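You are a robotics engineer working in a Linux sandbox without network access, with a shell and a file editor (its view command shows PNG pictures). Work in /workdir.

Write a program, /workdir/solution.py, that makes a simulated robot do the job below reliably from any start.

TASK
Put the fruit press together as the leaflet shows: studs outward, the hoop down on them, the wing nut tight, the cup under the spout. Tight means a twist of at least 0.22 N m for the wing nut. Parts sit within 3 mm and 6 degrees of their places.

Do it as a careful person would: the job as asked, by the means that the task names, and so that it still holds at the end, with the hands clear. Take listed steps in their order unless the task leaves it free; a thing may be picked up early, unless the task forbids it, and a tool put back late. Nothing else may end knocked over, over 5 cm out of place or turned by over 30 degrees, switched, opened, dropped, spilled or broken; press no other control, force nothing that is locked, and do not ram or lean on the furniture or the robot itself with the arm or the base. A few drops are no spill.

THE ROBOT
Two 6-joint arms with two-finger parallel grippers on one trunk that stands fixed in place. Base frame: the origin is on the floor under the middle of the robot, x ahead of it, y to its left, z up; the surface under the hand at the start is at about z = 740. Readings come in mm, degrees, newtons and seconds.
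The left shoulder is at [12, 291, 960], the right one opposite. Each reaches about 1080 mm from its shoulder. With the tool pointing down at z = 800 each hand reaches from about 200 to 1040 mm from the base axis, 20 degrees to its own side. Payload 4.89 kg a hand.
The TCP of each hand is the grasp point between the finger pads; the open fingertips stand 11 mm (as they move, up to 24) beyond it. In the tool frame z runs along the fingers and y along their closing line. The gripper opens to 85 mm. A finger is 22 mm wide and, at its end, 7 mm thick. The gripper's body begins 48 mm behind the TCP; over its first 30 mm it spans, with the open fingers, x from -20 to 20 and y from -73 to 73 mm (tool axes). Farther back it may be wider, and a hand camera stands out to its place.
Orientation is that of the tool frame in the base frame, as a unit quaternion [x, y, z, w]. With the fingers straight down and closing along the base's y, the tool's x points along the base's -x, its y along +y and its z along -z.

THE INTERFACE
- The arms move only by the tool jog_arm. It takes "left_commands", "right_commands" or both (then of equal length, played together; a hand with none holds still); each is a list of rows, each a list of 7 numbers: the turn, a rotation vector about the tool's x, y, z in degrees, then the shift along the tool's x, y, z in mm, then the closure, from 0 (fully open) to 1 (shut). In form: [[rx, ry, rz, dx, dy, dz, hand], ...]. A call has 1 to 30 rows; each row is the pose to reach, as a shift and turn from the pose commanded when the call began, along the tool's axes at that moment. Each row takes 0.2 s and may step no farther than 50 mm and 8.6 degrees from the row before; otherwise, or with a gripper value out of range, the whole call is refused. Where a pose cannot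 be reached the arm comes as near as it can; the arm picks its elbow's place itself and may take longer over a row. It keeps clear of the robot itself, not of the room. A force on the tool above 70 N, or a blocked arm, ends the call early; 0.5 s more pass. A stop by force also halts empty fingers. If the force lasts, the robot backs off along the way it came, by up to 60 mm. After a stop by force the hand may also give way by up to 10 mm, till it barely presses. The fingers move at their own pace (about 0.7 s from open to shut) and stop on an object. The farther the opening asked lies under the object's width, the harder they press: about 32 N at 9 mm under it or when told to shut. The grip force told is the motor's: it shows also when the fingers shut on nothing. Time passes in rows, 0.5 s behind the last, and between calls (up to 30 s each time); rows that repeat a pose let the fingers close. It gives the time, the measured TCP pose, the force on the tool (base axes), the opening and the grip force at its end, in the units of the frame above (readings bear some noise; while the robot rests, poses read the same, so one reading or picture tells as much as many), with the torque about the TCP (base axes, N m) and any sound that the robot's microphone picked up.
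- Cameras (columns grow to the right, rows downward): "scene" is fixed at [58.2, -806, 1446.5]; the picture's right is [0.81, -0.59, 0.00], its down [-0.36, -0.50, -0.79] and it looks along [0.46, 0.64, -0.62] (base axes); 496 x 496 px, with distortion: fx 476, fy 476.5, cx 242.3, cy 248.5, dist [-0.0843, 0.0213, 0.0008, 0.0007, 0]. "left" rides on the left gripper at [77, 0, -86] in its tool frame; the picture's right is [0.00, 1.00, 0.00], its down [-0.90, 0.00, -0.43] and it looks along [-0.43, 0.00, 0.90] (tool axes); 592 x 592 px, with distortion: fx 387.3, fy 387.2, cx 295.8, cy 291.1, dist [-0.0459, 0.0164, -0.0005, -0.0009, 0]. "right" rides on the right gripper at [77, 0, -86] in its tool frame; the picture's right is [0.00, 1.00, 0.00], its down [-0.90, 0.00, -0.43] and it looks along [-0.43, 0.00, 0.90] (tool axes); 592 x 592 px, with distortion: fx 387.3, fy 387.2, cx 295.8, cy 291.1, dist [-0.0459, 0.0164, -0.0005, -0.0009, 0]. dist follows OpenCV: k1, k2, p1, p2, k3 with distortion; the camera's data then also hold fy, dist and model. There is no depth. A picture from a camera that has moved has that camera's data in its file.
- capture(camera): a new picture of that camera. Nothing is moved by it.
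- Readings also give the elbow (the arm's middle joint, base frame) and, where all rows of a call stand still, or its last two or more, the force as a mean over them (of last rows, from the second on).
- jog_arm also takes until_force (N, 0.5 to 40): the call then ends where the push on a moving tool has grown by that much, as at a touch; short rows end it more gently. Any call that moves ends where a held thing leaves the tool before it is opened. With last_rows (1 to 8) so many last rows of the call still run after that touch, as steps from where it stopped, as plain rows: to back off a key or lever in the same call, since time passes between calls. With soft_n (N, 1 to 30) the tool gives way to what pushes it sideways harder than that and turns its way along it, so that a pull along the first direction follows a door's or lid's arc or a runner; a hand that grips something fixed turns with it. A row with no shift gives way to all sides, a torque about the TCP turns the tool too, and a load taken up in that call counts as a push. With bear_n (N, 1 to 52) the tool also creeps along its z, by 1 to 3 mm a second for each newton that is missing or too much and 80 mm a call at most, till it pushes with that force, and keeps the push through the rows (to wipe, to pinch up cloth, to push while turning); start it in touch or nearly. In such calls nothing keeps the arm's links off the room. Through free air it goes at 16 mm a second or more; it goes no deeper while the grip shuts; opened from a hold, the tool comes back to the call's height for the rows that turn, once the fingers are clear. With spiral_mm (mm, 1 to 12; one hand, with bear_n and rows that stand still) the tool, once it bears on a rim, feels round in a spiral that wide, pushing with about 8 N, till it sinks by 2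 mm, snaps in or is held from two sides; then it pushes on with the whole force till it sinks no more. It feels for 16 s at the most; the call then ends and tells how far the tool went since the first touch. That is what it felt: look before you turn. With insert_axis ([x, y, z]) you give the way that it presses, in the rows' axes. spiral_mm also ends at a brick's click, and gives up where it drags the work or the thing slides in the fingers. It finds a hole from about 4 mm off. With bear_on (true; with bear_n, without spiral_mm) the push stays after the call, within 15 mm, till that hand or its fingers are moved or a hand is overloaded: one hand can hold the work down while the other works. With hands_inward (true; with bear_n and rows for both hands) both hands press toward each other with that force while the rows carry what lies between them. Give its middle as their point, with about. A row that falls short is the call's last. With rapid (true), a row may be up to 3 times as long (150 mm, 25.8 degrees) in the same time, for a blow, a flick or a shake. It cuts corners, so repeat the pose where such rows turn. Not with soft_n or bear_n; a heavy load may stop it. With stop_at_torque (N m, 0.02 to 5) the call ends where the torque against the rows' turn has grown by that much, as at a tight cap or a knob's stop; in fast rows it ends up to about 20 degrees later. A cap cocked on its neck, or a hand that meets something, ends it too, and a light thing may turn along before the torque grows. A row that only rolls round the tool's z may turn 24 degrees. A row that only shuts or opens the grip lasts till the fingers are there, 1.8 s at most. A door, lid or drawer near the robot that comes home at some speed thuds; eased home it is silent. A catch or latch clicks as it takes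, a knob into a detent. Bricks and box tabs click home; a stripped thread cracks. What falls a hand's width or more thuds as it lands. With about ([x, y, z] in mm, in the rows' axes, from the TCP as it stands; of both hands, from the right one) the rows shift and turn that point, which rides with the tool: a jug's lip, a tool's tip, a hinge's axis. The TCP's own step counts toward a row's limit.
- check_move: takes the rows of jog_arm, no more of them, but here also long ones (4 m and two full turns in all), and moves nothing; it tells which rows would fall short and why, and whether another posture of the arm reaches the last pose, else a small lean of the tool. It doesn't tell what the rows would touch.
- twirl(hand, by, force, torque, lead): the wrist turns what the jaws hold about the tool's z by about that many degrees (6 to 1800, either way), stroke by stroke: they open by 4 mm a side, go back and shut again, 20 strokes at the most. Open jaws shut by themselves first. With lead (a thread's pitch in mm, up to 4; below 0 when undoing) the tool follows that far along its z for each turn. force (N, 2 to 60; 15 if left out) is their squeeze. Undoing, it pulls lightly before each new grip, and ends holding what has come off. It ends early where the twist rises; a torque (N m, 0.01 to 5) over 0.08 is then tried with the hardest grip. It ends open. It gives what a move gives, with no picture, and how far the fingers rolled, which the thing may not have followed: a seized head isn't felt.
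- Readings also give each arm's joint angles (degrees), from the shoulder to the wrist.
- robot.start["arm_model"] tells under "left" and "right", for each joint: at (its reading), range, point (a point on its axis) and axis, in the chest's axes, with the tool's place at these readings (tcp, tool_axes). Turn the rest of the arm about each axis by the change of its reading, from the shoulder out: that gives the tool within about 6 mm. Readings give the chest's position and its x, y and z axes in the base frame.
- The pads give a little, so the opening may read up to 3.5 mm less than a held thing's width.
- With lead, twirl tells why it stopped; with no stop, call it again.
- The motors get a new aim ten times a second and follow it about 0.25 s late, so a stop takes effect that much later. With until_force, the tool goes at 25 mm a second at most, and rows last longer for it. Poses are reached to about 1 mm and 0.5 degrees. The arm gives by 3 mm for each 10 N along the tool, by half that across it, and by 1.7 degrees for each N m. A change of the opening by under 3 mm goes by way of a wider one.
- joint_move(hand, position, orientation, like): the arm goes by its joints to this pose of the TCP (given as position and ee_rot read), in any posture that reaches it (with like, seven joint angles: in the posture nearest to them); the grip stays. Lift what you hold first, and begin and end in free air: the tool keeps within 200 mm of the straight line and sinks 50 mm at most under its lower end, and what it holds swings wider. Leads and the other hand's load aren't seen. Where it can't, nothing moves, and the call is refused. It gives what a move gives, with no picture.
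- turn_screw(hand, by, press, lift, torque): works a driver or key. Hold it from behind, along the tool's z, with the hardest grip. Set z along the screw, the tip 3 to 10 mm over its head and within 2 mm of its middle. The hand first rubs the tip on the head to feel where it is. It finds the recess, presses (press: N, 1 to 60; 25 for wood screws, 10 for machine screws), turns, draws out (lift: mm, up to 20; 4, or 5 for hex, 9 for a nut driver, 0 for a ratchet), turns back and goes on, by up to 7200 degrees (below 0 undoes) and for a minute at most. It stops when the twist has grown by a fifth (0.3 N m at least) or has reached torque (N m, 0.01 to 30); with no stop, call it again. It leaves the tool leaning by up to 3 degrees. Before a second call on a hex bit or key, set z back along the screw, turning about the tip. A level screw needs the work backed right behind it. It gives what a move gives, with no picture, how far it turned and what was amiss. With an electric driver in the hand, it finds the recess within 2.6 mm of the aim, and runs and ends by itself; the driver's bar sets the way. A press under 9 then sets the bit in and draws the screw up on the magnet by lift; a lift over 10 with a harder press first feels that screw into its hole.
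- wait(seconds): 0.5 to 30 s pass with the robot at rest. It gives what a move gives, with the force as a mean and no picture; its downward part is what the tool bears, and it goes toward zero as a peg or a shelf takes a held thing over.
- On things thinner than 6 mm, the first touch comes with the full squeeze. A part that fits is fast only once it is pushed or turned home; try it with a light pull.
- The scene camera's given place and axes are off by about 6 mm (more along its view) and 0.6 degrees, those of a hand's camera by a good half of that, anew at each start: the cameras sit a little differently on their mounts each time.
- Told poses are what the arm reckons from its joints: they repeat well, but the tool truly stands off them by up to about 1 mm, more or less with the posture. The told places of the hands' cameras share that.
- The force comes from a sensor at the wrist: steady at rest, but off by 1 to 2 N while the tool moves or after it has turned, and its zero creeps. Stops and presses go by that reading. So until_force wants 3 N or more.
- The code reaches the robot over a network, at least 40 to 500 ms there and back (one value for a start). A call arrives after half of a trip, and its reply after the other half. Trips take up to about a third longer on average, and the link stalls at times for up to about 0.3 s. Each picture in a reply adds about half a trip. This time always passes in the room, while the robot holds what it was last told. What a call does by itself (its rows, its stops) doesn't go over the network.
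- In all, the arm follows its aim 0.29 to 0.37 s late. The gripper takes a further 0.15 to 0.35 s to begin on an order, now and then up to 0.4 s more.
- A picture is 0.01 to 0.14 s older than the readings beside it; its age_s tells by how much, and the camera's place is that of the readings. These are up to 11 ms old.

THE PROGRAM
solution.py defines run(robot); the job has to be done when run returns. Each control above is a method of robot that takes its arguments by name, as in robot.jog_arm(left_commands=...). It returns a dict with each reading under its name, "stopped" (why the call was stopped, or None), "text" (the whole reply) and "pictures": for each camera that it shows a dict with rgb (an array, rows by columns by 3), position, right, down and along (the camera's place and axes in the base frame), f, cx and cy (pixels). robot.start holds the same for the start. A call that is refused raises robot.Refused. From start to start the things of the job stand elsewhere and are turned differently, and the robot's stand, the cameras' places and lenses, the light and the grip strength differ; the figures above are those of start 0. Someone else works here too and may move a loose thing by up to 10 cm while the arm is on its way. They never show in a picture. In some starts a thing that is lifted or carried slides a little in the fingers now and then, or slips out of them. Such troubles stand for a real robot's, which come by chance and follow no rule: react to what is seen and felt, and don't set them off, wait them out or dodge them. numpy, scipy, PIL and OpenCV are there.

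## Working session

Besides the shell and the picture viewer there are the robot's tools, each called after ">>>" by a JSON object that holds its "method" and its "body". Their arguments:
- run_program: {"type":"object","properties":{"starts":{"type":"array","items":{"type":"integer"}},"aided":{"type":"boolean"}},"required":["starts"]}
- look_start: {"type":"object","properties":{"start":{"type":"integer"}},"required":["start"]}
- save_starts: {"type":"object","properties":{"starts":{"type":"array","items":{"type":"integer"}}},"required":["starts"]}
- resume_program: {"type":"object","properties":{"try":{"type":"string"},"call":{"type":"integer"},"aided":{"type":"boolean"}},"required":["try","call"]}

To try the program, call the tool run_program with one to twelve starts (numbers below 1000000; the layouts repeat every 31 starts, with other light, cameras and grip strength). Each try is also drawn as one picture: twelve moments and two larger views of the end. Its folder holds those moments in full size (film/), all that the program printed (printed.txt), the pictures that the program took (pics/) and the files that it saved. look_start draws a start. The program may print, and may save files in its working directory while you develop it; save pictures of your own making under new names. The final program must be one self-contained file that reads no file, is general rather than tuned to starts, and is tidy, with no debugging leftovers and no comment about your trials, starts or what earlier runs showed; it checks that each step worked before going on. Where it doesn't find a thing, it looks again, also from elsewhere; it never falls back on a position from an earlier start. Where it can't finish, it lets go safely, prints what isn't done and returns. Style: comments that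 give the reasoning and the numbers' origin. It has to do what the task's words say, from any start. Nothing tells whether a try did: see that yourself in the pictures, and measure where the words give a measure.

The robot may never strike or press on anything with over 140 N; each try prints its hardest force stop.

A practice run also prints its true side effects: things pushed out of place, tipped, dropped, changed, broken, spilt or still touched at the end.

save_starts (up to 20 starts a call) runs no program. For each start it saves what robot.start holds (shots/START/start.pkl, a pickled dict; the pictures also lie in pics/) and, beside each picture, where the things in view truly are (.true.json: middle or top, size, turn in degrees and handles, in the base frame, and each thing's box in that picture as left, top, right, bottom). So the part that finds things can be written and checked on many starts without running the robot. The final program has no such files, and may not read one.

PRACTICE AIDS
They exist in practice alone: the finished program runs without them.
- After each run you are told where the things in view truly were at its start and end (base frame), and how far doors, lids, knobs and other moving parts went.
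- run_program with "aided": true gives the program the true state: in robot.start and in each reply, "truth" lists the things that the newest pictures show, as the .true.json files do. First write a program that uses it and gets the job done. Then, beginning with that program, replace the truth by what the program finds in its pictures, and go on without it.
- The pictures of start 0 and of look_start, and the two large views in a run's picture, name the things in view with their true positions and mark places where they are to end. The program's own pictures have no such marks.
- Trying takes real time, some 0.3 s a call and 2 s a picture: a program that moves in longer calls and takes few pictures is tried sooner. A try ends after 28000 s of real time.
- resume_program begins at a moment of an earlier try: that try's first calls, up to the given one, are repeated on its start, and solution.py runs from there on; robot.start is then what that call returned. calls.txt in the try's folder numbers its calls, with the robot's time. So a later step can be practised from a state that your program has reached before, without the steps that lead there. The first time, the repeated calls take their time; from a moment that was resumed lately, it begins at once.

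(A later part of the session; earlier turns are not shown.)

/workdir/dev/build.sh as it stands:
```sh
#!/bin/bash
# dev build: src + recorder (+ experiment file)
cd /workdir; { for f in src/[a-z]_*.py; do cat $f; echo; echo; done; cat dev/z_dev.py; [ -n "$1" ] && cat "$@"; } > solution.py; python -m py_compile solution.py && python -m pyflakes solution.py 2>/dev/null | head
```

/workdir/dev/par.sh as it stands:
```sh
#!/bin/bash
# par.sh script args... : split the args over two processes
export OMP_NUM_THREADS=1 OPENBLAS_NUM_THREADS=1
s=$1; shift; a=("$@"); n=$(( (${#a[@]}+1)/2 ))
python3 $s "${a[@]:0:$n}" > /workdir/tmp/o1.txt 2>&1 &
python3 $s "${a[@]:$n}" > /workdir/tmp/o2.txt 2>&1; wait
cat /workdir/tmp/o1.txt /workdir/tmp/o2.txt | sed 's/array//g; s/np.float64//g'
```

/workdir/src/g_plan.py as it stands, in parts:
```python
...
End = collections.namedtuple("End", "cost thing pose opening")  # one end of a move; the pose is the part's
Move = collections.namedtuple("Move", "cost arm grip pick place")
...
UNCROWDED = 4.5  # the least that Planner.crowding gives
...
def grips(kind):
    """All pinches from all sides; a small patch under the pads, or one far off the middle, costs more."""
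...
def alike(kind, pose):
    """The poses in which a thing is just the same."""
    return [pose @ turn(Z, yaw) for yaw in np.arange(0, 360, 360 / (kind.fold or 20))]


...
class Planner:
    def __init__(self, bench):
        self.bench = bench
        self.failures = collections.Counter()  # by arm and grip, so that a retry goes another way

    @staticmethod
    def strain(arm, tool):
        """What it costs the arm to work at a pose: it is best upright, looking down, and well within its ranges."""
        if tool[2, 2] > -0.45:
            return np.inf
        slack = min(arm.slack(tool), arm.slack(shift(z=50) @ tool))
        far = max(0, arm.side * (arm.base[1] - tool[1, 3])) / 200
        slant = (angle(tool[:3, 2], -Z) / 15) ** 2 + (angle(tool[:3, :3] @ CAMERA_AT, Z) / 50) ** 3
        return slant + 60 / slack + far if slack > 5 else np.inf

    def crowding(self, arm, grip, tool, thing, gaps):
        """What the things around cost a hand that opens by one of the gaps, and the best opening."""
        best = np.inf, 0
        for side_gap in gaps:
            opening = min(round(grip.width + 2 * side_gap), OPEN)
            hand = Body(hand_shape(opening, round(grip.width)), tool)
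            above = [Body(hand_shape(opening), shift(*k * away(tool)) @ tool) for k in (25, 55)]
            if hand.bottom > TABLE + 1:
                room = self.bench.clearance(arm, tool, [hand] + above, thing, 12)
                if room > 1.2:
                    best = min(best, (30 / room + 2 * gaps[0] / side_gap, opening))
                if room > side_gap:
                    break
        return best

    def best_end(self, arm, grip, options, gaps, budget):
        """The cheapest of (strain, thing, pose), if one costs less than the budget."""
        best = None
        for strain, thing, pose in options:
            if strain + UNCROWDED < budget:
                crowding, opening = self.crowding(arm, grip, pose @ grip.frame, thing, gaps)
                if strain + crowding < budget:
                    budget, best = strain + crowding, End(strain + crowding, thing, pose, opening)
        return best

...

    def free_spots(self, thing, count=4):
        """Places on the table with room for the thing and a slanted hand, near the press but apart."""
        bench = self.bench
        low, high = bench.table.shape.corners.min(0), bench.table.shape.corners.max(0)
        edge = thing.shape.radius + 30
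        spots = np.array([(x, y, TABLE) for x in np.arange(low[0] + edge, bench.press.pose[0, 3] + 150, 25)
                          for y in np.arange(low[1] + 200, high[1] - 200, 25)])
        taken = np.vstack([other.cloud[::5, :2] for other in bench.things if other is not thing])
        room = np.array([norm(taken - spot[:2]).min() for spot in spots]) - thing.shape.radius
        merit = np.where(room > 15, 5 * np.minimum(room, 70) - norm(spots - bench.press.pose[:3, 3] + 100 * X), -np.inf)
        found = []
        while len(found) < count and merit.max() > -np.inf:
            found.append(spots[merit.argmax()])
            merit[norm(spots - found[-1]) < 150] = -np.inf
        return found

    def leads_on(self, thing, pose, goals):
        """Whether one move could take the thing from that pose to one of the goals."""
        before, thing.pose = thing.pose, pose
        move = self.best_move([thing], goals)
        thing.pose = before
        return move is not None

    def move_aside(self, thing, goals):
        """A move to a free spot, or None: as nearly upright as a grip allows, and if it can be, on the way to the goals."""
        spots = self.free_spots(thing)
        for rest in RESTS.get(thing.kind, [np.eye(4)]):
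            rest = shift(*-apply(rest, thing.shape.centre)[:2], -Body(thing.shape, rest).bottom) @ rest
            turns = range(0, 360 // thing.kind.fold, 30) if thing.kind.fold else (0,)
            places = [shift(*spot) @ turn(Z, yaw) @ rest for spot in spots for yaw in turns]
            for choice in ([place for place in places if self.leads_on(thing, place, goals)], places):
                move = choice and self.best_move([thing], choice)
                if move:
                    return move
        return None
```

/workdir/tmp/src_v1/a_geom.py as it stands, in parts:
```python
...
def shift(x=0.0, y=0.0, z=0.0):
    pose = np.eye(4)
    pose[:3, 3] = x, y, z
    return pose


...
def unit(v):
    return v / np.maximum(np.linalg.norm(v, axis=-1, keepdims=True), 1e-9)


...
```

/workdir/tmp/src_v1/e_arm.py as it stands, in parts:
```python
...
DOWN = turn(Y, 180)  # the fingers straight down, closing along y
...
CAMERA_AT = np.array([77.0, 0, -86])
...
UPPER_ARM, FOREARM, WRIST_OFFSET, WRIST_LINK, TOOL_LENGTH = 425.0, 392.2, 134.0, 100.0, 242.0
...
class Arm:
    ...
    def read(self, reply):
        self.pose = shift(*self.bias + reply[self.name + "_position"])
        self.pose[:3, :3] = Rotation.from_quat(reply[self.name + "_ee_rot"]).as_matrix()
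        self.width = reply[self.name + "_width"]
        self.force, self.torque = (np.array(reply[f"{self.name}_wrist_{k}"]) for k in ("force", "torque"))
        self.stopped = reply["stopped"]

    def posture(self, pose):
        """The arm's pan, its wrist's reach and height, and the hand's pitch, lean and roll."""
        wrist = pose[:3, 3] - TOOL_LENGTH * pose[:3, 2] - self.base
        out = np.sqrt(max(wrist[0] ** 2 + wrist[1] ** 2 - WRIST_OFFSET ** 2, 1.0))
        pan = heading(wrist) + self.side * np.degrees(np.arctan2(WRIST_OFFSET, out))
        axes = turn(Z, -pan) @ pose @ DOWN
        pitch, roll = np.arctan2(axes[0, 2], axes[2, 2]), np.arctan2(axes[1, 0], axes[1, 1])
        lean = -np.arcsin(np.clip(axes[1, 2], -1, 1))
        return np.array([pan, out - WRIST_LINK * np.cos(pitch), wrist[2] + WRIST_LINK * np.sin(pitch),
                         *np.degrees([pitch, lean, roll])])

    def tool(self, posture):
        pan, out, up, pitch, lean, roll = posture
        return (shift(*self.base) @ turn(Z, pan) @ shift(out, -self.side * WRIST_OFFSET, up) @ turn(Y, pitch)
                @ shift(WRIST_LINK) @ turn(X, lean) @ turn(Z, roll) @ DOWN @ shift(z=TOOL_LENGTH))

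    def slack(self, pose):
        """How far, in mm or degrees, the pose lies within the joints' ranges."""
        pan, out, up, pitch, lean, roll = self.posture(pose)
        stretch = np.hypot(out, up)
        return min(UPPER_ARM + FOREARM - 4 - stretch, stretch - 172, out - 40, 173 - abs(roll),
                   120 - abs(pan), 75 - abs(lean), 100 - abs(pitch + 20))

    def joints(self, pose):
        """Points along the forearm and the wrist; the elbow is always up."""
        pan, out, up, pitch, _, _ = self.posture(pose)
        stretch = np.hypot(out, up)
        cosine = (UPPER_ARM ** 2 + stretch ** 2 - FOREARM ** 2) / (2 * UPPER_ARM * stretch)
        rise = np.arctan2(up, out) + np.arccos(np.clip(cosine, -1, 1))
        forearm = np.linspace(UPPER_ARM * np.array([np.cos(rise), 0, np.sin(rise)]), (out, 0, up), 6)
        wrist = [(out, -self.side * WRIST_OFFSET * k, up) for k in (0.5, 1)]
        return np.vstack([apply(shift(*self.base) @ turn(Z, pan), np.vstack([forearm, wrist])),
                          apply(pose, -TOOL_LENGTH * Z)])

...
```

```bash
cd /workdir && python - <<'E'
p='src/e_arm.py'; s=open(p).read()
a=s.index("    def posture("); b=s.index("    def tool(")
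s=s[:a]+'''    def posture(self, pose):
        """The arm's pan, its wrist's reach and height, and the hand's pitch, lean and roll; also for many poses."""
        x, y, z = (pose[..., :3, 3] - TOOL_LENGTH * pose[..., :3, 2] - self.base).T
        out = np.sqrt(np.maximum(x ** 2 + y ** 2 - WRIST_OFFSET ** 2, 1.0))
        pan = np.arctan2(y, x) + self.side * np.arctan2(WRIST_OFFSET, out)
        east, north, up, _ = np.swapaxes((pose @ DOWN).T, 0, 1)
        ahead, across = np.cos(pan) * east + np.sin(pan) * north, np.cos(pan) * north - np.sin(pan) * east
        pitch, lean, roll = np.arctan2(ahead[2], up[2]), -np.arcsin(np.clip(across[2], -1, 1)), np.arctan2(across[0], across[1])
        return np.array([np.degrees(pan), out - WRIST_LINK * np.cos(pitch), z + WRIST_LINK * np.sin(pitch),
                         *np.degrees([pitch, lean, roll])]).T

'''+s[b:]
a=s.index("    def slack("); b=s.index("    def joints(")
s=s[:a]+'''    def slack(self, pose):
        """How far, in mm or degrees, the pose lies within the joints' ranges; also for many poses."""
        pan, out, up, pitch, lean, roll = self.posture(pose).T
        stretch = np.hypot(out, up)
        return np.min([UPPER_ARM + FOREARM - 4 - stretch, stretch - 172, out - 40, 173 - abs(roll),
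                       120 - abs(pan), 75 - abs(lean), 100 - abs(pitch + 20)], axis=0).T

'''+s[b:]
open(p,'w').write(s)
p='src/g_plan.py'; s=open(p).read()
a=s.index("    @staticmethod\n    def strain("); b=s.index("    def crowding(")
s=s[:a]+'''    @staticmethod
    def strain(arm, tools):
        """What it costs the arm to work at poses: it is best upright, looking down, and well within its ranges."""
        slack = np.minimum(arm.slack(tools), arm.slack(shift(z=50) @ tools))
        far = np.maximum(0, arm.side * (arm.base[1] - tools[..., 1, 3])) / 200
        slant, camera = (np.degrees(np.arccos(np.clip(tools[..., 2, :3] @ axis, -1, 1))) for axis in (-Z, unit(CAMERA_AT)))
        cost = (slant / 15) ** 2 + (camera / 50) ** 3 + 60 / np.maximum(slack, 1) + far
        return np.where((slack > 5) & (slant < 63), cost, np.inf)

'''+s[b:]
a=s.index("    def best_end("); b=s.index("    def free_spots(")
s=s[:a]+'''    def best_end(self, arm, grip, options, strains, gaps, budget):
        """The cheapest of the options (thing, pose), if one costs less than the budget."""
        best = None
        for k in np.argsort(strains):
            if strains[k] + UNCROWDED >= budget:
                break
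            thing, pose = options[k]
            crowding, opening = self.crowding(arm, grip, pose @ grip.frame, thing, gaps)
            if strains[k] + crowding < budget:
                budget = strains[k] + crowding
                best = End(budget, thing, pose, opening)
        return best

    def best_move(self, things, goals):
        """The cheapest way for one hand to take one of the things to one of the goals, or None."""
        kind = things[0].kind
        picks = [(thing, pose) for thing in things for pose in alike(kind, thing.pose)]
        places = [(things[0] if len(things) == 1 else None, pose) for goal in goals for pose in alike(kind, goal)]
        frames, candidates = np.array([grip.frame for grip in grips(kind)])[:, None], []
        for arm in self.bench.arms:
            strains = [self.strain(arm, np.array([pose for _, pose in options]) @ frames) for options in (picks, places)]
            for grip, at_pick, at_place in zip(grips(kind), *strains):
                own = grip.cost + 12 * self.failures[arm, id(grip)]
                candidates.append((own + at_pick.min() + at_place.min(), own, arm, grip, at_pick, at_place))
        # Clearances take long to reckon, so they are found only for what may still turn out best.
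        best, least = None, 1000.0
        for bound, own, arm, grip, at_pick, at_place in sorted(candidates, key=lambda each: each[0]):
            if bound + 2 * UNCROWDED > least:
                break
            pick = self.best_end(arm, grip, picks, at_pick, (10, 4.5), least - own - at_place.min() - UNCROWDED)
            place = pick and self.best_end(arm, grip, places, at_place, (4, 2), least - own - pick.cost)
            if place:
                least = own + pick.cost + place.cost
                best = Move(least, arm, grip, pick, place)
        return best

'''+s[b:]
s=s.replace("for choice in ([place for place in places if self.leads_on(thing, place, goals)], places):","for choice in ([place for place in places if goals and self.leads_on(thing, place, goals)], places):")
open(p,'w').write(s)
E
time dev/par.sh tmp/pl.py 6 7 8 10 12 13 16 19 24 26 27 28 | grep -E "start|ASIDE|FALLEN|NONE|missing|no free|Error|line"
```

```text
start 6
  ASIDE  half-ro r c29 29.4 [ 0. 30. 21.] tilt 30 30 open 49 37 h 142 t 2.8 0.1
  ASIDE  stave l c30 9.8 [ 0.  0. 79.] tilt 15 15 open 30 18 h 142 t 3.2 0.2
start 7
   FALLEN stave l c50 31.4 [ 0. -5. 80.] tilt 33 45 open 51 39 h 266 t 0.3 0.3
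start 8
  ASIDE FALLEN stave l c21 31.4 [ 0.  5. 80.] tilt 0 0 open 51 39 h 233 t 1.1 0.1
   FALLEN stave l c48 31.4 [ 0.  5. 49.] tilt 45 45 open 51 39 h 266 t 1.4 0.4
 NONE stave 1 15.6
 NONE wing nut 0 0.0
start 10
   FALLEN stave l c44 31.4 [ 0. -2. 80.] tilt 30 45 open 51 39 h 290 t 0.2 0.1
start 12
   FALLEN stave l c59 31.4 [ 0.  5. 80.] tilt 38 45 open 51 35 h 287 t 0.6 0.2
start 13
  ASIDE FALLEN stave l c20 31.4 [ 0.  5. 18.] tilt 1 0 open 51 39 h 153 t 7.4 0.1
   FALLEN stave l c63 31.4 [ 0. -2. 80.] tilt 56 30 open 51 35 h 269 t 0.9 0.2
   FALLEN stave l c54 31.4 [ 0.  2. 80.] tilt 30 60 open 51 39 h 287 t 0.2 0.5
start 16
  ASIDE  half-ro r c25 15.1 [ 0. 30. 19.] tilt 15 15 open 35 23 h 67 t 4.9 0.1
  ASIDE  notched r c36 29.6 [ 8.  0. 33.] tilt 30 30 open 50 38 h 134 t 2.0 0.1
start 19
 NONE stave 0 0.0
start 24
   FALLEN stave l c73 9.8 [ 0.  0. 86.] tilt 45 45 open 19 18 h 354 t 0.0 0.2
start 26
  ASIDE FALLEN pressur r c50 31.4 [ 0.  0. 18.] tilt 18 60 open 51 39 h 230 t 1.7 0.4
start 27
 NONE stave 1 23.1
start 28
 NONE stave 2 38.4
real	3m12.761s
user	5m28.666s
sys	0m0.395s
```

```bash
cd /workdir && dev/build.sh
(for i in $(seq 1 200); do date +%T; free -m | sed -n 2p; ps -eo pcpu,rss,cmd --sort=-rss | head -4 | cut -c1-120; sleep 30; done > tmp/mon.txt 2>&1 &)
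```

```text
(no output)
```

>>> {"method": "run_program", "body": {"starts": [62,63,65,66,67,68,69,71,72,74,75,78]}}

```text
start 62: the program did not end by itself; ended at 86 s after 43 calls; force stops 0; side effects: none; picture: runs/017_start62/film.png
truly, at the start (base frame, mm): press base middle [593.0, -76.0, 825.0], turned -87.0 degrees; basket stave middle [357.0, 451.0, 789.0], turned -99.0 degrees; basket stave middle [471.0, 326.0, 789.0], turned 106.0 degrees; basket stave middle [505.0, 118.0, 789.0], turned -107.0 degrees; basket stave middle [610.0, 137.0, 789.0], turned 114.0 degrees; basket stave middle [369.0, 95.0, 789.0], turned 117.0 degrees; basket stave middle [412.0, 271.0, 799.0], turned 82.0 degrees; basket stave middle [418.0, 476.0, 789.0], turned -116.0 degrees; basket stave middle [550.0, 458.0, 789.0], turned 70.0 degrees; basket stave middle [558.0, 143.0, 789.0], turned 87.0 degrees; basket stave middle [492.0, 382.0, 789.0], turned 85.0 degrees; iron hoop middle [614.0, 289.0, 748.0], turned -91.0 degrees; half round board middle [356.0, -401.0, 754.0], turned 35.0 degrees; notched block middle [790.0, -361.0, 757.0], turned 26.0 degrees; plain block middle [609.0, -321.0, 757.0], turned -130.0 degrees; half round board middle [499.0, -365.0, 754.0], turned -86.0 degrees
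truly, at the end (base frame, mm): press base middle [593.0, -76.0, 825.0], turned -87.0 degrees; basket stave middle [357.0, 451.0, 789.0], turned -99.0 degrees; basket stave middle [471.0, 326.0, 789.0], turned 106.0 degrees; basket stave middle [505.0, 118.0, 789.0], turned -107.0 degrees; basket stave middle [610.0, 137.0, 789.0], turned 114.0 degrees; basket stave middle [369.0, 95.0, 789.0], turned 117.0 degrees; basket stave middle [412.0, 271.0, 799.0], turned 82.0 degrees; basket stave middle [418.0, 476.0, 789.0], turned -116.0 degrees; basket stave middle [550.0, 458.0, 789.0], turned 70.0 degrees; basket stave middle [558.0, 143.0, 789.0], turned 87.0 degrees; basket stave middle [492.0, 382.0, 789.0], turned 85.0 degrees; iron hoop middle [614.0, 289.0, 748.0], turned -91.0 degrees; half round board middle [356.0, -401.0, 754.0], turned 35.0 degrees; notched block middle [790.0, -361.0, 757.0], turned 26.0 degrees; plain block middle [609.0, -321.0, 757.0], turned -130.0 degrees; half round board middle [499.0, -365.0, 754.0], turned -86.0 degrees

start 63: the program did not end by itself; ended at 79 s after 43 calls; force stops 0; side effects: none; picture: runs/017_start63/film.png
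truly, at the start (base frame, mm): press base middle [765.0, -31.0, 825.0], turned -91.0 degrees; basket stave middle [530.0, 322.0, 789.0], turned 127.0 degrees; basket stave middle [716.0, 400.0, 789.0], turned 106.0 degrees; basket stave middle [541.0, 111.0, 789.0], turned -33.0 degrees; basket stave middle [610.0, 310.0, 800.0], turned -180.0 degrees; basket stave middle [615.0, 366.0, 799.0], turned 122.0 degrees; basket stave middle [614.0, 464.0, 789.0], turned 173.0 degrees; basket stave middle [557.0, 451.0, 789.0], turned 176.0 degrees; basket stave middle [541.0, 237.0, 789.0], turned 170.0 degrees; basket stave middle [601.0, 104.0, 789.0], turned 164.0 degrees; basket stave middle [635.0, 165.0, 799.0], turned -90.0 degrees; iron hoop middle [851.0, 338.0, 748.0], turned 88.0 degrees; half round board middle [579.0, -357.0, 754.0], turned -87.0 degrees; notched block middle [835.0, -275.0, 757.0], turned 22.0 degrees; plain block middle [638.0, -563.0, 757.0], turned 144.0 degrees; half round board middle [698.0, -317.0, 754.0], turned -124.0 degrees
truly, at the end (base frame, mm): press base middle [765.0, -31.0, 825.0], turned -91.0 degrees; basket stave middle [530.0, 322.0, 789.0], turned 127.0 degrees; basket stave middle [716.0, 400.0, 789.0], turned 106.0 degrees; basket stave middle [541.0, 111.0, 789.0], turned -33.0 degrees; basket stave middle [610.0, 310.0, 800.0], turned -180.0 degrees; basket stave middle [615.0, 366.0, 799.0], turned 122.0 degrees; basket stave middle [614.0, 464.0, 789.0], turned 173.0 degrees; basket stave middle [557.0, 451.0, 789.0], turned 176.0 degrees; basket stave middle [541.0, 237.0, 789.0], turned 170.0 degrees; basket stave middle [601.0, 104.0, 789.0], turned 164.0 degrees; basket stave middle [635.0, 165.0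, 799.0], turned -90.0 degrees; iron hoop middle [851.0, 338.0, 748.0], turned 88.0 degrees; half round board middle [579.0, -357.0, 754.0], turned -87.0 degrees; notched block middle [835.0, -275.0, 757.0], turned 22.0 degrees; plain block middle [638.0, -563.0, 757.0], turned 144.0 degrees; half round board middle [698.0, -317.0, 754.0], turned -124.0 degrees

start 65: the program did not end by itself; ended at 87 s after 43 calls; force stops 0; side effects: none; picture: runs/017_start65/film.png
truly, at the start (base frame, mm): press base middle [794.0, -71.0, 825.0], turned -92.0 degrees; basket stave middle [728.0, 203.0, 789.0], turned -73.0 degrees; basket stave middle [560.0, 97.0, 789.0], turned -10.0 degrees; basket stave middle [611.0, 371.0, 799.0], turned 78.0 degrees; basket stave middle [795.0, 410.0, 789.0], turned -140.0 degrees; basket stave middle [754.0, 464.0, 789.0], turned 34.0 degrees; basket stave middle [656.0, 450.0, 789.0], turned 90.0 degrees; basket stave middle [711.0, 140.0, 789.0], turned 56.0 degrees; basket stave middle [587.0, 451.0, 789.0], turned -92.0 degrees; basket stave middle [537.0, 209.0, 789.0], turned -136.0 degrees; basket stave middle [704.0, 377.0, 789.0], turned -41.0 degrees; iron hoop middle [864.0, 254.0, 748.0], turned 170.0 degrees; half round board middle [569.0, -384.0, 754.0], turned 91.0 degrees; notched block middle [825.0, -289.0, 757.0], turned -122.0 degrees; plain block middle [812.0, -386.0, 757.0], turned -124.0 degrees; half round board middle [676.0, -487.0, 754.0], turned 68.0 degrees
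truly, at the end (base frame, mm): press base middle [794.0, -71.0, 825.0], turned -92.0 degrees; basket stave middle [728.0, 203.0, 789.0], turned -73.0 degrees; basket stave middle [560.0, 97.0, 789.0], turned -10.0 degrees; basket stave middle [611.0, 371.0, 799.0], turned 78.0 degrees; basket stave middle [795.0, 410.0, 789.0], turned -140.0 degrees; basket stave middle [754.0, 464.0, 789.0], turned 34.0 degrees; basket stave middle [656.0, 450.0, 789.0], turned 90.0 degrees; basket stave middle [711.0, 140.0, 789.0], turned 56.0 degrees; basket stave middle [587.0, 451.0, 789.0], turned -92.0 degrees; basket stave middle [537.0, 209.0, 789.0], turned -136.0 degrees; basket stave middle [704.0, 377.0, 789.0], turned -41.0 degrees; iron hoop middle [864.0, 254.0, 748.0], turned 170.0 degrees; half round board middle [569.0, -384.0, 754.0], turned 91.0 degrees; notched block middle [825.0, -289.0, 757.0], turned -122.0 degrees; plain block middle [812.0, -386.0, 757.0], turned -124.0 degrees; half round board middle [676.0, -487.0, 754.0], turned 68.0 degrees

start 66: the program ran to its end; ended at 1643 s after 711 calls; force stops 0; side effects: none; picture: runs/017_start66/film.png
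truly, at the start (base frame, mm): press base middle [789.0, 20.0, 825.0], turned -87.0 degrees; basket stave middle [619.0, 196.0, 789.0], turned 80.0 degrees; basket stave middle [528.0, 390.0, 789.0], turned -57.0 degrees; basket stave middle [561.0, 552.0, 789.0], turned 129.0 degrees; basket stave middle [881.0, 216.0, 789.0], turned -44.0 degrees; basket stave middle [834.0, 504.0, 789.0], turned -158.0 degrees; basket stave middle [629.0, 553.0, 789.0], turned -92.0 degrees; basket stave middle [712.0, 519.0, 789.0], turned -26.0 degrees; basket stave middle [538.0, 257.0, 789.0], turned 17.0 degrees; basket stave middle [781.0, 521.0, 789.0], turned -101.0 degrees; basket stave middle [696.0, 226.0, 789.0], turned 95.0 degrees; iron hoop middle [814.0, 365.0, 748.0], turned -88.0 degrees; half round board middle [566.0, -213.0, 754.0], turned 83.0 degrees; notched block middle [839.0, -202.0, 757.0], turned -65.0 degrees; plain block middle [885.0, -341.0, 757.0], turned 162.0 degrees; half round board middle [696.0, -267.0, 754.0], turned -67.0 degrees
truly, at the end (base frame, mm): press base middle [789.0, 20.0, 825.0], turned -87.0 degrees; basket stave middle [871.0, 60.0, 853.0], turned 93.0 degrees; basket stave middle [817.0, -22.0, 853.0], turned 21.0 degrees; basket stave middle [852.0, 109.0, 853.0], turned 129.0 degrees; basket stave middle [718.0, 101.0, 853.0], turned -123.0 degrees; basket stave middle [809.0, 136.0, 853.0], turned 165.0 degrees; basket stave middle [857.0, 10.0, 853.0], turned 57.0 degrees; basket stave middle [766.0, -24.0, 853.0], turned -15.0 degrees; basket stave middle [723.0, 4.0, 853.0], turned -51.0 degrees; basket stave middle [758.0, 134.0, 853.0], turned -159.0 degrees; basket stave middle [727.0, 228.0, 747.0],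 turned 95.0 degrees; iron hoop middle [814.0, 365.0, 748.0], turned -88.0 degrees; half round board middle [827.0, 58.0, 818.0], turned -87.0 degrees; notched block middle [785.0, 84.0, 835.0], turned -87.0 degrees; plain block middle [759.0, 53.0, 861.0], turned -176.0 degrees; half round board middle [749.0, 53.0, 818.0], turned 93.0 degrees
Trying again: the right arm stopped short: stopped in row 9 (right hand): the held thing left the tool; the commanded pose is now the measured one.
Trying again: the stave does not go in.
Trying again: the stave has shifted in the hand.
Not in place: stave, hoop, wing nut, cup

start 67: the program ran to its end; ended at 1624 s after 708 calls; force stops 0; side effects: fp cup is still touched; picture: runs/017_start67/film.png
truly, at the start (base frame, mm): press base middle [654.0, -131.0, 825.0], turned -94.0 degrees; basket stave middle [732.0, 90.0, 789.0], turned -22.0 degrees; basket stave middle [637.0, 317.0, 789.0], turned -154.0 degrees; basket stave middle [379.0, 127.0, 789.0], turned 48.0 degrees; basket stave middle [391.0, 273.0, 789.0], turned 77.0 degrees; basket stave middle [388.0, 74.0, 789.0], turned 103.0 degrees; basket stave middle [441.0, 394.0, 789.0], turned 49.0 degrees; basket stave middle [646.0, 129.0, 789.0], turned 46.0 degrees; basket stave middle [488.0, 205.0, 799.0], turned -89.0 degrees; basket stave middle [504.0, 388.0, 789.0], turned -120.0 degrees; basket stave middle [382.0, 197.0, 789.0], turned 5.0 degrees; iron hoop middle [771.0, 295.0, 748.0], turned 85.0 degrees; half round board middle [410.0, -429.0, 754.0], turned -96.0 degrees; notched block middle [458.0, -266.0, 757.0], turned -146.0 degrees; plain block middle [446.0, -594.0, 757.0], turned 96.0 degrees; half round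 board middle [514.0, -442.0, 754.0], turned -93.0 degrees
truly, at the end (base frame, mm): press base middle [653.0, -131.0, 825.0], turned -94.0 degrees; basket stave middle [676.0, -176.0, 853.0], turned 14.0 degrees; basket stave middle [593.0, -41.0, 853.0], turned -130.0 degrees; basket stave middle [719.0, -149.0, 853.0], turned 50.0 degrees; basket stave middle [585.0, -139.0, 853.0], turned -58.0 degrees; basket stave middle [739.0, -101.0, 853.0], turned 86.0 degrees; basket stave middle [624.0, -173.0, 853.0], turned -22.0 degrees; basket stave middle [726.0, -51.0, 853.0], turned 121.0 degrees; basket stave middle [688.0, -19.0, 853.0], turned 158.0 degrees; basket stave middle [637.0, -14.0, 853.0], turned -166.0 degrees; basket stave middle [573.0, -89.0, 853.0], turned -94.0 degrees; iron hoop middle [656.0, -96.0, 878.0], turned 22.0 degrees; half round board middle [695.0, -98.0, 818.0], turned -94.0 degrees; notched block middle [654.0, -122.0, 835.0], turned -94.0 degrees; plain block middle [628.0, -95.0, 861.0], turned 177.0 degrees; half round board middle [616.0, -93.0, 818.0], turned 86.0 degrees
Trying again: the fingers missed the notched block.
Trying again: the fingers missed the notched block.
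Trying again: the fingers missed the notched block.
Trying again: the plain block is not where it was.
Trying again: the left arm stopped short: stopped in row 6 (left hand): the held thing left the tool; the commanded pose is now the measured one.
Trying again: the right arm stopped short: None.
Trying again: the right arm stopped short: None.
Trying again: the right arm stopped short: None.
Trying again: the right arm stopped short: None.
Trying again: the right arm stopped short: None.
Trying again: the right arm stopped short: None.
Trying again: the right arm stopped short: None.
Not in place: cup

start 68: the program ran to its end; ended at 1190 s after 582 calls; force stops 0; side effects: none; picture: runs/017_start68/film.png
truly, at the start (base frame, mm): press base middle [911.0, -102.0, 825.0], turned -91.0 degrees; basket stave middle [805.0, 375.0, 789.0], turned -29.0 degrees; basket stave middle [979.0, 154.0, 789.0], turned -168.0 degrees; basket stave middle [665.0, 242.0, 789.0], turned -60.0 degrees; basket stave middle [713.0, 405.0, 789.0], turned 36.0 degrees; basket stave middle [679.0, 186.0, 789.0], turned 138.0 degrees; basket stave middle [830.0, 271.0, 789.0], turned 97.0 degrees; basket stave middle [676.0, 311.0, 789.0], turned -100.0 degrees; basket stave middle [890.0, 139.0, 789.0], turned 13.0 degrees; basket stave middle [756.0, 95.0, 799.0], turned -107.0 degrees; basket stave middle [795.0, 434.0, 789.0], turned -21.0 degrees; iron hoop middle [955.0, 305.0, 748.0], turned -179.0 degrees; half round board middle [796.0, -400.0, 754.0], turned -85.0 degrees; notched block middle [917.0, -506.0, 757.0], turned 74.0 degrees; plain block middle [801.0, -296.0, 757.0], turned 84.0 degrees; half round board middle [1062.0, -547.0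, 754.0], turned -64.0 degrees
truly, at the end (base frame, mm): press base middle [911.0, -102.0, 825.0], turned -91.0 degrees; basket stave middle [892.0, 149.0, 789.0], turned -60.0 degrees; basket stave middle [843.0, -114.0, 853.0], turned -56.0 degrees; basket stave middle [846.0, -16.0, 853.0], turned -127.0 degrees; basket stave middle [980.0, -19.0, 853.0], turned 125.0 degrees; basket stave middle [995.0, -68.0, 853.0], turned 89.0 degrees; basket stave middle [828.0, -64.0, 853.0], turned -91.0 degrees; basket stave middle [939.0, 13.0, 853.0], turned 161.0 degrees; basket stave middle [978.0, -117.0, 853.0], turned 53.0 degrees; basket stave middle [884.0, -145.0, 853.0], turned -20.0 degrees; basket stave middle [888.0, 13.0, 853.0], turned -163.0 degrees; iron hoop middle [955.0, 305.0, 748.0], turned -179.0 degrees; half round board middle [951.0, -67.0, 818.0], turned -91.0 degrees; notched block middle [912.0, -38.0, 835.0], turned 89.0 degrees; plain block middle [884.0, -65.0, 861.0], turned -1.0 degrees; half round board middle [872.0, -65.0, 818.0], turned 89.0 degrees
Not in place: stave, hoop, wing nut, cup

start 69: the program ran to its end; ended at 1375 s after 609 calls; force stops 0; side effects: none; picture: runs/017_start69/film.png
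truly, at the start (base frame, mm): press base middle [770.0, 144.0, 825.0], turned -90.0 degrees; basket stave middle [542.0, 504.0, 789.0], turned -65.0 degrees; basket stave middle [736.0, 442.0, 752.0], turned 83.0 degrees; basket stave middle [661.0, 596.0, 789.0], turned -13.0 degrees; basket stave middle [799.0, 604.0, 789.0], turned -12.0 degrees; basket stave middle [543.0, 347.0, 789.0], turned -148.0 degrees; basket stave middle [633.0, 650.0, 789.0], turned -127.0 degrees; basket stave middle [808.0, 694.0, 789.0], turned 1.0 degrees; basket stave middle [526.0, 439.0, 789.0], turned 124.0 degrees; basket stave middle [698.0, 330.0, 789.0], turned 75.0 degrees; basket stave middle [762.0, 337.0, 789.0], turned -69.0 degrees; iron hoop middle [795.0, 465.0, 748.0], turned -90.0 degrees; half round board middle [571.0, -176.0, 754.0], turned 73.0 degrees; notched block middle [931.0, -52.0, 757.0], turned -75.0 degrees; plain block middle [887.0, -157.0, 757.0], turned -47.0 degrees; half round board middle [708.0, -170.0, 754.0], turned -114.0 degrees
truly, at the end (base frame, mm): press base middle [770.0, 145.0, 825.0], turned -90.0 degrees; basket stave middle [837.0, 230.0, 853.0], turned 126.0 degrees; basket stave middle [687.0, 181.0, 853.0], turned -90.0 degrees; basket stave middle [853.0, 181.0, 853.0], turned 90.0 degrees; basket stave middle [745.0, 102.0, 853.0], turned -18.0 degrees; basket stave middle [744.0, 260.0, 853.0], turned -162.0 degrees; basket stave middle [837.0, 132.0, 853.0], turned 54.0 degrees; basket stave middle [796.0, 103.0, 853.0], turned 18.0 degrees; basket stave middle [796.0, 260.0, 853.0], turned 162.0 degrees; basket stave middle [703.0, 132.0, 853.0], turned -54.0 degrees; basket stave middle [703.0, 230.0, 853.0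], turned -126.0 degrees; iron hoop middle [772.0, 180.0, 878.0], turned -127.0 degrees; half round board middle [732.0, 180.0, 818.0], turned 91.0 degrees; notched block middle [769.0, 208.0, 835.0], turned -90.0 degrees; plain block middle [798.0, 181.0, 861.0], turned 1.0 degrees; half round board middle [809.0, 181.0, 818.0], turned -90.0 degrees
Trying again: the stave is not where it was.
Trying again: the left arm stopped short: stopped in row 6 (left hand): the held thing left the tool; the commanded pose is now the measured one.
Trying again: the wing nut is out of reach.
Trying again: the wing nut is out of reach.
Trying again: the wing nut is out of reach.
Trying again: the wing nut is out of reach.
Trying again: the wing nut is out of reach.
Trying again: the wing nut is out of reach.
Not in place: wing nut, cup

start 71: the program did not end by itself; ended at 71 s after 42 calls; force stops 0; side effects: none; picture: runs/017_start71/film.png
truly, at the start (base frame, mm): press base middle [580.0, 49.0, 825.0], turned -90.0 degrees; basket stave middle [493.0, 568.0, 789.0], turned 49.0 degrees; basket stave middle [522.0, 256.0, 789.0], turned -103.0 degrees; basket stave middle [547.0, 418.0, 789.0], turned 147.0 degrees; basket stave middle [397.0, 297.0, 799.0], turned -89.0 degrees; basket stave middle [333.0, 265.0, 789.0], turned 70.0 degrees; basket stave middle [426.0, 361.0, 799.0], turned 93.0 degrees; basket stave middle [623.0, 245.0, 789.0], turned -162.0 degrees; basket stave middle [699.0, 251.0, 789.0], turned -74.0 degrees; basket stave middle [335.0, 403.0, 789.0], turned -28.0 degrees; basket stave middle [338.0, 321.0, 789.0], turned 162.0 degrees; iron hoop middle [750.0, 419.0, 748.0], turned -108.0 degrees; half round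 board middle [375.0, -213.0, 754.0], turned -90.0 degrees; notched block middle [686.0, -214.0, 757.0], turned 174.0 degrees; plain block middle [498.0, -413.0, 757.0], turned 22.0 degrees; half round board middle [463.0, -236.0, 754.0], turned -87.0 degrees
truly, at the end (base frame, mm): press base middle [580.0, 49.0, 825.0], turned -90.0 degrees; basket stave middle [493.0, 568.0, 789.0], turned 49.0 degrees; basket stave middle [522.0, 256.0, 789.0], turned -103.0 degrees; basket stave middle [547.0, 418.0, 789.0], turned 147.0 degrees; basket stave middle [397.0, 297.0, 799.0], turned -89.0 degrees; basket stave middle [333.0, 265.0, 789.0], turned 70.0 degrees; basket stave middle [426.0, 361.0, 799.0], turned 93.0 degrees; basket stave middle [623.0, 245.0, 789.0], turned -162.0 degrees; basket stave middle [699.0, 251.0, 789.0], turned -74.0 degrees; basket stave middle [335.0, 403.0, 789.0], turned -28.0 degrees; basket stave middle [338.0, 321.0, 789.0], turned 162.0 degrees; iron hoop middle [750.0, 419.0, 748.0], turned -108.0 degrees; half round board middle [375.0, -213.0, 754.0], turned -90.0 degrees; notched block middle [686.0, -214.0, 757.0], turned 174.0 degrees; plain block middle [498.0, -413.0, 757.0], turned 22.0 degrees; half round board middle [463.0, -236.0, 754.0], turned -87.0 degrees

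start 72: the program ran to its end; ended at 1436 s after 716 calls; force stops 0; side effects: fp cup is still touched; picture: runs/017_start72/film.png
truly, at the start (base frame, mm): press base middle [593.0, 35.0, 825.0], turned -94.0 degrees; basket stave middle [514.0, 562.0, 789.0], turned 156.0 degrees; basket stave middle [333.0, 281.0, 789.0], turned -161.0 degrees; basket stave middle [521.0, 327.0, 756.0], turned 91.0 degrees; basket stave middle [520.0, 230.0, 789.0], turned 32.0 degrees; basket stave middle [397.0, 73.0, 789.0], turned 98.0 degrees; basket stave middle [353.0, 425.0, 789.0], turned 92.0 degrees; basket stave middle [629.0, 542.0, 789.0], turned -129.0 degrees; basket stave middle [474.0, 293.0, 789.0], turned -84.0 degrees; basket stave middle [429.0, 556.0, 789.0], turned 128.0 degrees; basket stave middle [606.0, 229.0, 789.0], turned -155.0 degrees; iron hoop middle [609.0, 368.0, 748.0], turned -97.0 degrees; half round board middle [363.0, -218.0, 754.0], turned 52.0 degrees; notched block middle [564.0, -206.0, 757.0], turned 170.0 degrees; plain block middle [583.0, -422.0, 757.0], turned -79.0 degrees; half round board middle [486.0, -264.0, 754.0], turned -92.0 degrees
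truly, at the end (base frame, mm): press base middle [592.0, 36.0, 825.0], turned -94.0 degrees; basket stave middle [659.0, 19.0, 853.0], turned 50.0 degrees; basket stave middle [530.0, 125.0, 853.0], turned -129.0 degrees; basket stave middle [677.0, 66.0, 853.0], turned 87.0 degrees; basket stave middle [564.0, -6.0, 853.0], turned -22.0 degrees; basket stave middle [525.0, 27.0, 853.0], turned -58.0 degrees; basket stave middle [573.0, 152.0, 853.0], turned -166.0 degrees; basket stave middle [625.0, 149.0, 853.0], turned 158.0 degrees; basket stave middle [615.0, -9.0, 853.0], turned 14.0 degrees; basket stave middle [664.0, 116.0, 853.0], turned 122.0 degrees; basket stave middle [511.0, 77.0, 853.0], turned -93.0 degrees; iron hoop middle [595.0, 72.0, 878.0], turned -29.0 degrees; half round board middle [555.0, 74.0, 818.0], turned 87.0 degrees; notched block middle [594.0, 43.0, 835.0], turned -93.0 degrees; plain block middle [623.0, 70.0, 861.0], turned -2.0 degrees; half round board middle [634.0, 70.0, 818.0], turned -94.0 degrees
Trying again: the left arm stopped short: stopped in row 6 (left hand): the held thing left the tool; the commanded pose is now the measured one.
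Trying again: the right arm stopped short: None.
Trying again: the right arm stopped short: None.
Trying again: the right arm stopped short: None.
Trying again: the right arm stopped short: None.
Trying again: the right arm stopped short: None.
Trying again: the right arm stopped short: None.
Trying again: the right arm stopped short: None.
Not in place: cup

start 74: the program ran to its end; ended at 798 s after 309 calls; force stops 0; side effects: none; picture: runs/017_start74/film.png
truly, at the start (base frame, mm): press base middle [569.0, 198.0, 825.0], turned -93.0 degrees; basket stave middle [383.0, 343.0, 789.0], turned -73.0 degrees; basket stave middle [450.0, 572.0, 789.0], turned 17.0 degrees; basket stave middle [413.0, 715.0, 789.0], turned 21.0 degrees; basket stave middle [294.0, 202.0, 789.0], turned -9.0 degrees; basket stave middle [636.0, 405.0, 789.0], turned -74.0 degrees; basket stave middle [282.0, 532.0, 789.0], turned 43.0 degrees; basket stave middle [295.0, 733.0, 789.0], turned -19.0 degrees; basket stave middle [477.0, 458.0, 747.0], turned 106.0 degrees; basket stave middle [369.0, 632.0, 799.0], turned 59.0 degrees; basket stave middle [553.0, 428.0, 789.0], turned 168.0 degrees; iron hoop middle [593.0, 614.0, 748.0], turned 76.0 degrees; half round board middle [333.0, -108.0, 754.0], turned -101.0 degrees; notched block middle [476.0, -34.0, 757.0], turned -100.0 degrees; plain block middle [633.0, -63.0, 757.0], turned -165.0 degrees; half round board middle [439.0, -162.0, 754.0], turned -87.0 degrees
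truly, at the end (base frame, mm): press base middle [569.0, 198.0, 825.0], turned -93.0 degrees; basket stave middle [383.0, 343.0, 789.0], turned -73.0 degrees; basket stave middle [450.0, 572.0, 789.0], turned 17.0 degrees; basket stave middle [413.0, 715.0, 789.0], turned 21.0 degrees; basket stave middle [287.0, 182.0, 747.0], turned -10.0 degrees; basket stave middle [636.0, 405.0, 789.0], turned -74.0 degrees; basket stave middle [282.0, 532.0, 789.0], turned 43.0 degrees; basket stave middle [295.0, 733.0, 789.0], turned -19.0 degrees; basket stave middle [477.0, 458.0, 747.0], turned 106.0 degrees; basket stave middle [369.0, 632.0, 799.0], turned 59.0 degrees; basket stave middle [553.0, 428.0, 789.0], turned 168.0 degrees; iron hoop middle [593.0, 614.0, 748.0], turned 76.0 degrees; half round board middle [533.0, 236.0, 818.0], turned 87.0 degrees; notched block middle [573.0, 262.0, 835.0], turned -93.0 degrees; plain block middle [543.0, 235.0, 861.0], turned 177.0 degrees; half round board middle [610.0, 232.0, 818.0], turned -93.0 degrees
Trying again: the right arm stopped short: stopped in row 1 (right hand): the held thing left the tool; the commanded pose is now the measured one.
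Trying again: the right arm stopped short: stopped in row 7 (right hand): the held thing left the tool; the commanded pose is now the measured one.
Trying again: the right arm stopped short: stopped in row 10 (right hand): the held thing left the tool; the commanded pose is now the measured one.
Trying again: the right arm stopped short: None.
Trying again: the right arm stopped short: None.
Trying again: the right arm stopped short: None.
Trying again: the right arm stopped short: None.
Trying again: the right arm stopped short: None.
Trying again: the right arm stopped short: None.
Trying again: the right arm stopped short: None.
Not in place: stave, stave, stave, stave, stave, stave, stave, stave, stave, stave, hoop, wing nut, cup

start 75: the program ran to its end; ended at 1534 s after 671 calls; force stops 0; side effects: none; picture: runs/017_start75/film.png
truly, at the start (base frame, mm): press base middle [730.0, 89.0, 825.0], turned -90.0 degrees; basket stave middle [762.0, 285.0, 789.0], turned 168.0 degrees; basket stave middle [676.0, 597.0, 789.0], turned -39.0 degrees; basket stave middle [477.0, 471.0, 789.0], turned -51.0 degrees; basket stave middle [649.0, 342.0, 789.0], turned -41.0 degrees; basket stave middle [481.0, 352.0, 789.0], turned 42.0 degrees; basket stave middle [674.0, 510.0, 747.0], turned -163.0 degrees; basket stave middle [685.0, 444.0, 748.0], turned -77.0 degrees; basket stave middle [632.0, 545.0, 789.0], turned 94.0 degrees; basket stave middle [503.0, 118.0, 789.0], turned -53.0 degrees; basket stave middle [569.0, 90.0, 789.0], turned -2.0 degrees; iron hoop middle [859.0, 448.0, 748.0], turned 118.0 degrees; half round board middle [505.0, -231.0, 754.0], turned 110.0 degrees; notched block middle [679.0, -362.0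, 757.0], turned -91.0 degrees; plain block middle [830.0, -132.0, 757.0], turned 69.0 degrees; half round board middle [652.0, -168.0, 754.0], turned 23.0 degrees
truly, at the end (base frame, mm): press base middle [729.0, 90.0, 825.0], turned -90.0 degrees; basket stave middle [647.0, 126.0, 853.0], turned -90.0 degrees; basket stave middle [813.0, 126.0, 853.0], turned 90.0 degrees; basket stave middle [797.0, 174.0, 853.0], turned 126.0 degrees; basket stave middle [705.0, 205.0, 853.0], turned -163.0 degrees; basket stave middle [704.0, 47.0, 853.0], turned -18.0 degrees; basket stave middle [755.0, 46.0, 853.0], turned 18.0 degrees; basket stave middle [755.0, 204.0, 853.0], turned 162.0 degrees; basket stave middle [796.0, 76.0, 853.0], turned 54.0 degrees; basket stave middle [662.0, 175.0, 853.0], turned -126.0 degrees; basket stave middle [662.0, 78.0, 853.0], turned -54.0 degrees; iron hoop middle [730.0, 125.0, 878.0], turned 65.0 degrees; half round board middle [769.0, 126.0, 818.0], turned -90.0 degrees; notched block middle [729.0, 153.0, 835.0], turned -90.0 degrees; plain block middle [702.0, 124.0, 861.0], turned -179.0 degrees; half round board middle [691.0, 125.0, 818.0], turned 90.0 degrees
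Trying again: the left arm stopped short: stopped in row 6 (left hand): the held thing left the tool; the commanded pose is now the measured one.
Trying again: the right arm stopped short: None.
Trying again: the right arm stopped short: None.
Trying again: the wing nut is not on the spindle.
Not in place: wing nut, cup

start 78: the program did not end by itself; ended at 74 s after 42 calls; force stops 0; side effects: none; picture: runs/017_start78/film.png
truly, at the start (base frame, mm): press base middle [861.0, 155.0, 825.0], turned -89.0 degrees; basket stave middle [814.0, 500.0, 789.0], turned -133.0 degrees; basket stave middle [711.0, 679.0, 789.0], turned -161.0 degrees; basket stave middle [816.0, 646.0, 789.0], turned -123.0 degrees; basket stave middle [681.0, 194.0, 789.0], turned 76.0 degrees; basket stave middle [821.0, 554.0, 789.0], turned 3.0 degrees; basket stave middle [645.0, 628.0, 789.0], turned -135.0 degrees; basket stave middle [632.0, 471.0, 789.0], turned 17.0 degrees; basket stave middle [635.0, 389.0, 789.0], turned -140.0 degrees; basket stave middle [926.0, 385.0, 789.0], turned -31.0 degrees; basket stave middle [712.0, 476.0, 799.0], turned -110.0 degrees; iron hoop middle [992.0, 537.0, 748.0], turned -10.0 degrees; half round board middle [711.0, -276.0, 754.0], turned 175.0 degrees; notched block middle [999.0, -129.0, 757.0], turned -152.0 degrees; plain block middle [800.0, -50.0, 757.0], turned -112.0 degrees; half round board middle [1009.0, -304.0, 754.0], turned -4.0 degrees
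truly, at the end (base frame, mm): press base middle [861.0, 155.0, 825.0], turned -89.0 degrees; basket stave middle [814.0, 500.0, 789.0], turned -133.0 degrees; basket stave middle [711.0, 679.0, 789.0], turned -161.0 degrees; basket stave middle [816.0, 646.0, 789.0], turned -123.0 degrees; basket stave middle [681.0, 194.0, 789.0], turned 76.0 degrees; basket stave middle [821.0, 554.0, 789.0], turned 3.0 degrees; basket stave middle [645.0, 628.0, 789.0], turned -135.0 degrees; basket stave middle [632.0, 471.0, 789.0], turned 17.0 degrees; basket stave middle [635.0, 389.0, 789.0], turned -140.0 degrees; basket stave middle [926.0, 385.0, 789.0], turned -31.0 degrees; basket stave middle [712.0, 476.0, 799.0], turned -110.0 degrees; iron hoop middle [992.0, 537.0, 748.0], turned -10.0 degrees; half round board middle [711.0, -276.0, 754.0], turned 175.0 degrees; notched block middle [999.0, -129.0, 757.0], turned -152.0 degrees; plain block middle [800.0, -50.0, 757.0], turned -112.0 degrees; half round board middle [1009.0, -304.0, 754.0], turned -4.0 degrees
```

```bash
cd /workdir; pkill -f "seq 1 200"; grep -E "^Mem|^[0-9]{2}:" tmp/mon.txt | paste - - | awk '{print $1,$3,$4,$8}' | head -24 | column -c 160; sed -n 40,48p tmp/mon.txt; tail -qn1 runs/017_*/notes.txt; ls runs/017_start62; cat runs/017_start62/printed.txt | tail -3; cat /sys/fs/cgroup/memory.events 2>/dev/null; dmesg 2>/dev/null | grep -i "killed proc" | tail -3
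```

```text
01:18:28
Mem:            3984        1436        2371          13         399        2548
%CPU   RSS CMD
711 END real 2160 cpu 262 clock 1643
708 END real 2111 cpu 82 clock 1624
582 END real 1482 cpu 130 clock 1190
609 END real 2174 cpu 458 clock 1375
716 END real 2337 cpu 160 clock 1436
309 END real 1521 cpu 613 clock 798
671 END real 2397 cpu 193 clock 1534
calls.txt
film
film.png
log.pkl
pics
printed.txt
solution.pybash: column: command not found
```

```bash
cd /workdir && grep -E "^Mem|^[0-9]{2}:" tmp/mon.txt | paste - - | awk '{printf "%s:%s ", substr($1,4,5),$4}' | cut -c1-700; echo; grep robot_link tmp/mon.txt | awk '{print $2}' | sort -n | tail -1; for s in 67 72 74; do echo == $s; grep -B4 -A1 -m${M:-6} TROUBLE runs/017_start$s/notes.txt | grep -v "snap t" | cut -c1-210; done
```

```text
14:58:320 15:28:317 15:58:324 16:28:316 16:58:302 17:28:753 17:58:858 18:28:1436 18:58:2546 19:28:3285 19:58:3518 20:28:3536 20:59:2951 21:29:3089 21:59:3150 22:29:2669 22:59:2674 23:29:2512 23:59:2547 24:29:2540 24:59:2554 25:29:2560 25:59:2689 26:29:2714 26:59:2952 27:29:2800 27:59:2835 28:29:2848 28:59:2610 29:29:2613 29:59:2617 30:29:2617 30:59:2615 31:29:2420 31:59:2452 32:29:2452 32:59:2414 33:29:2435 33:59:2436 34:29:2433 34:59:2429 35:29:2440 35:59:2439 36:29:2438 37:00:2438 37:30:2434 38:00:2434 38:30:2432 39:00:2432 39:30:2447 40:00:2446 40:30:2439 41:00:2442 41:30:2435 42:00:2436 42:30:2422 43:00:2429 43:30:2147 44:00:2152 44:30:1857 45:00:1829 45:30:1830 46:00:1823 46:30:1823 47:

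1187536
== 67
81   sits [0.4 0.7 -0.3 -0.3 0 0] 0.76 0.00
85 pick right notched block 29.60 tilt 0 [-0.3 -0.1] 0.78 0.00
89   width 19.20 29.60
90 TROUBLE the fingers missed the notched block
101 pick right notched block 29.60 tilt 0 [-0.1 -0.2] 0.79 0.00
105   width 19.60 29.60
106 TROUBLE the fingers missed the notched block
--
137 pick right notched block 29.60 tilt 0 [-0.2 0.4] 0.82 0.00
137   other wing nut 0.74 0.35
141   width 20.00 29.60
142 TROUBLE the fingers missed the notched block
--
169   press [0 -0.2 0.1 0 0 0] 0.78
169   sits [-0.7 -0.3 -0.4 0 0.6 0.1] 0.70 0.00
171 pick right plain block 24 tilt 0 [0.5 -0.2] 0.01 0.00
171 TROUBLE the plain block is not where it was
177 gather [('plain block', array([ 613., -561.,  757.]), array([0., 0., 1.]), 0.83)] missing []
--
441   peck 0 0 [0.4 -0.2 -0.3] True
444   stroke 41 True 0.04 [3.7 2.7 2.8] -165.70
445   torque 0.00
447 STOPPED stopped in row 6 (left hand): the held thing left the tool; the commanded pose is now the measured one
447 TROUBLE the left arm stopped short: stopped in row 6 (left hand): the held thing left the tool; the commanded pose is now the measured one
--
564   nut 0.00 [-0.2 0.4 1] 0.60
568 pick right cup 54.50 tilt 15 [-1.1 0.3] 0.60 0.00
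572   width 55.60 54.50
575 TROUBLE the right arm stopped short: None
== 72
442     ~tq 0.19 -21.96
443     ~tq 0.21 -23.45
444   torque 0.00
446 STOPPED stopped in row 6 (left hand): the held thing left the tool; the commanded pose is now the measured one
446 TROUBLE the left arm stopped short: stopped in row 6 (left hand): the held thing left the tool; the commanded pose is now the measured one
--
573   nut 0.04 [-0.1 -0.4 0.6] 0.72
576 pick right cup 54.50 tilt 15 [-0.6 -1] 0.60 0.00
580   width 55.50 54.50
583 TROUBLE the right arm stopped short: None
598 pick right cup 54.50 tilt 15 [0.4 -0.1] 0.62 0.00
602   width 55.50 54.50
605 TROUBLE the right arm stopped short: None
620 pick right cup 54.50 tilt 15 [1.1 -0.7] 0.59 0.00
624   width 54.50 54.50
627 TROUBLE the right arm stopped short: None
642 pick right cup 54.50 tilt 15 [0.4 -1.1] 0.61 0.00
646   width 54.50 54.50
649 TROUBLE the right arm stopped short: None
664 pick right cup 54.50 tilt 30 [1.3 1.2] 0.67 0.00
668   width 55.20 54.50
671 TROUBLE the right arm stopped short: None
== 74
72 pick right half-round board 29.40 tilt 0 [0.6 0.2] 0.76 0.00
76   width 30.00 29.40
78 STOPPED stopped in row 1 (right hand): the held thing left the tool; the commanded pose is now the measured one
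78 TROUBLE the right arm stopped short: stopped in row 1 (right hand): the held thing left the tool; the commanded pose is now the measured one
84 gather [('half-round board', array([ 438., -163.,  754.]), array([0., 0., 1.]), 0.78)] missing [('stave', 1)]
--
105 pick right half-round board 29.40 tilt 15 [-0.1 0.3] 0.75 0.00
109   width 30.00 29.40
111 STOPPED stopped in row 7 (right hand): the held thing left the tool; the commanded pose is now the measured one
111 TROUBLE the right arm stopped short: stopped in row 7 (right hand): the held thing left the tool; the commanded pose is now the measured one
117 gather [('half-round board', array([ 334., -107.,  754.]), array([-0.,  0.,  1.]), 0.78)] missing [('stave', 1)]
--
140 pick right notched block 29.60 tilt 0 [0.3 0.2] 0.81 0.00
144   width 30.00 29.60
146 STOPPED stopped in row 10 (right hand): the held thing left the tool; the commanded pose is now the measured one
146 TROUBLE the right arm stopped short: stopped in row 10 (right hand): the held thing left the tool; the commanded pose is now the measured one
152 gather [('notched block', array([ 529., -318.,  752.]), array([ 1., -0.,  0.]), 0.83)] missing [('stave', 1)]
--
272 pick right stave 9.80 tilt 15 [-0.4 0.7] 0.79 5.77
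272   other cup 0.69 1.53
272   other wing nut 0.73 0.75
276   width 10.10 9.80
278 TROUBLE the right arm stopped short: None
290 gone stave [291.4 204.3 789] 0.20
290 gather [('stave', array([288., 181., 748.]), array([-0.1, -1. ,  0.1]), 0.86)] missing [('stave', 1)]
296 TROUBLE the right arm stopped short: None
302 gather [] missing [('stave', 1)]
303 TROUBLE the right arm stopped short: None
304 TROUBLE the right arm stopped short: None
```

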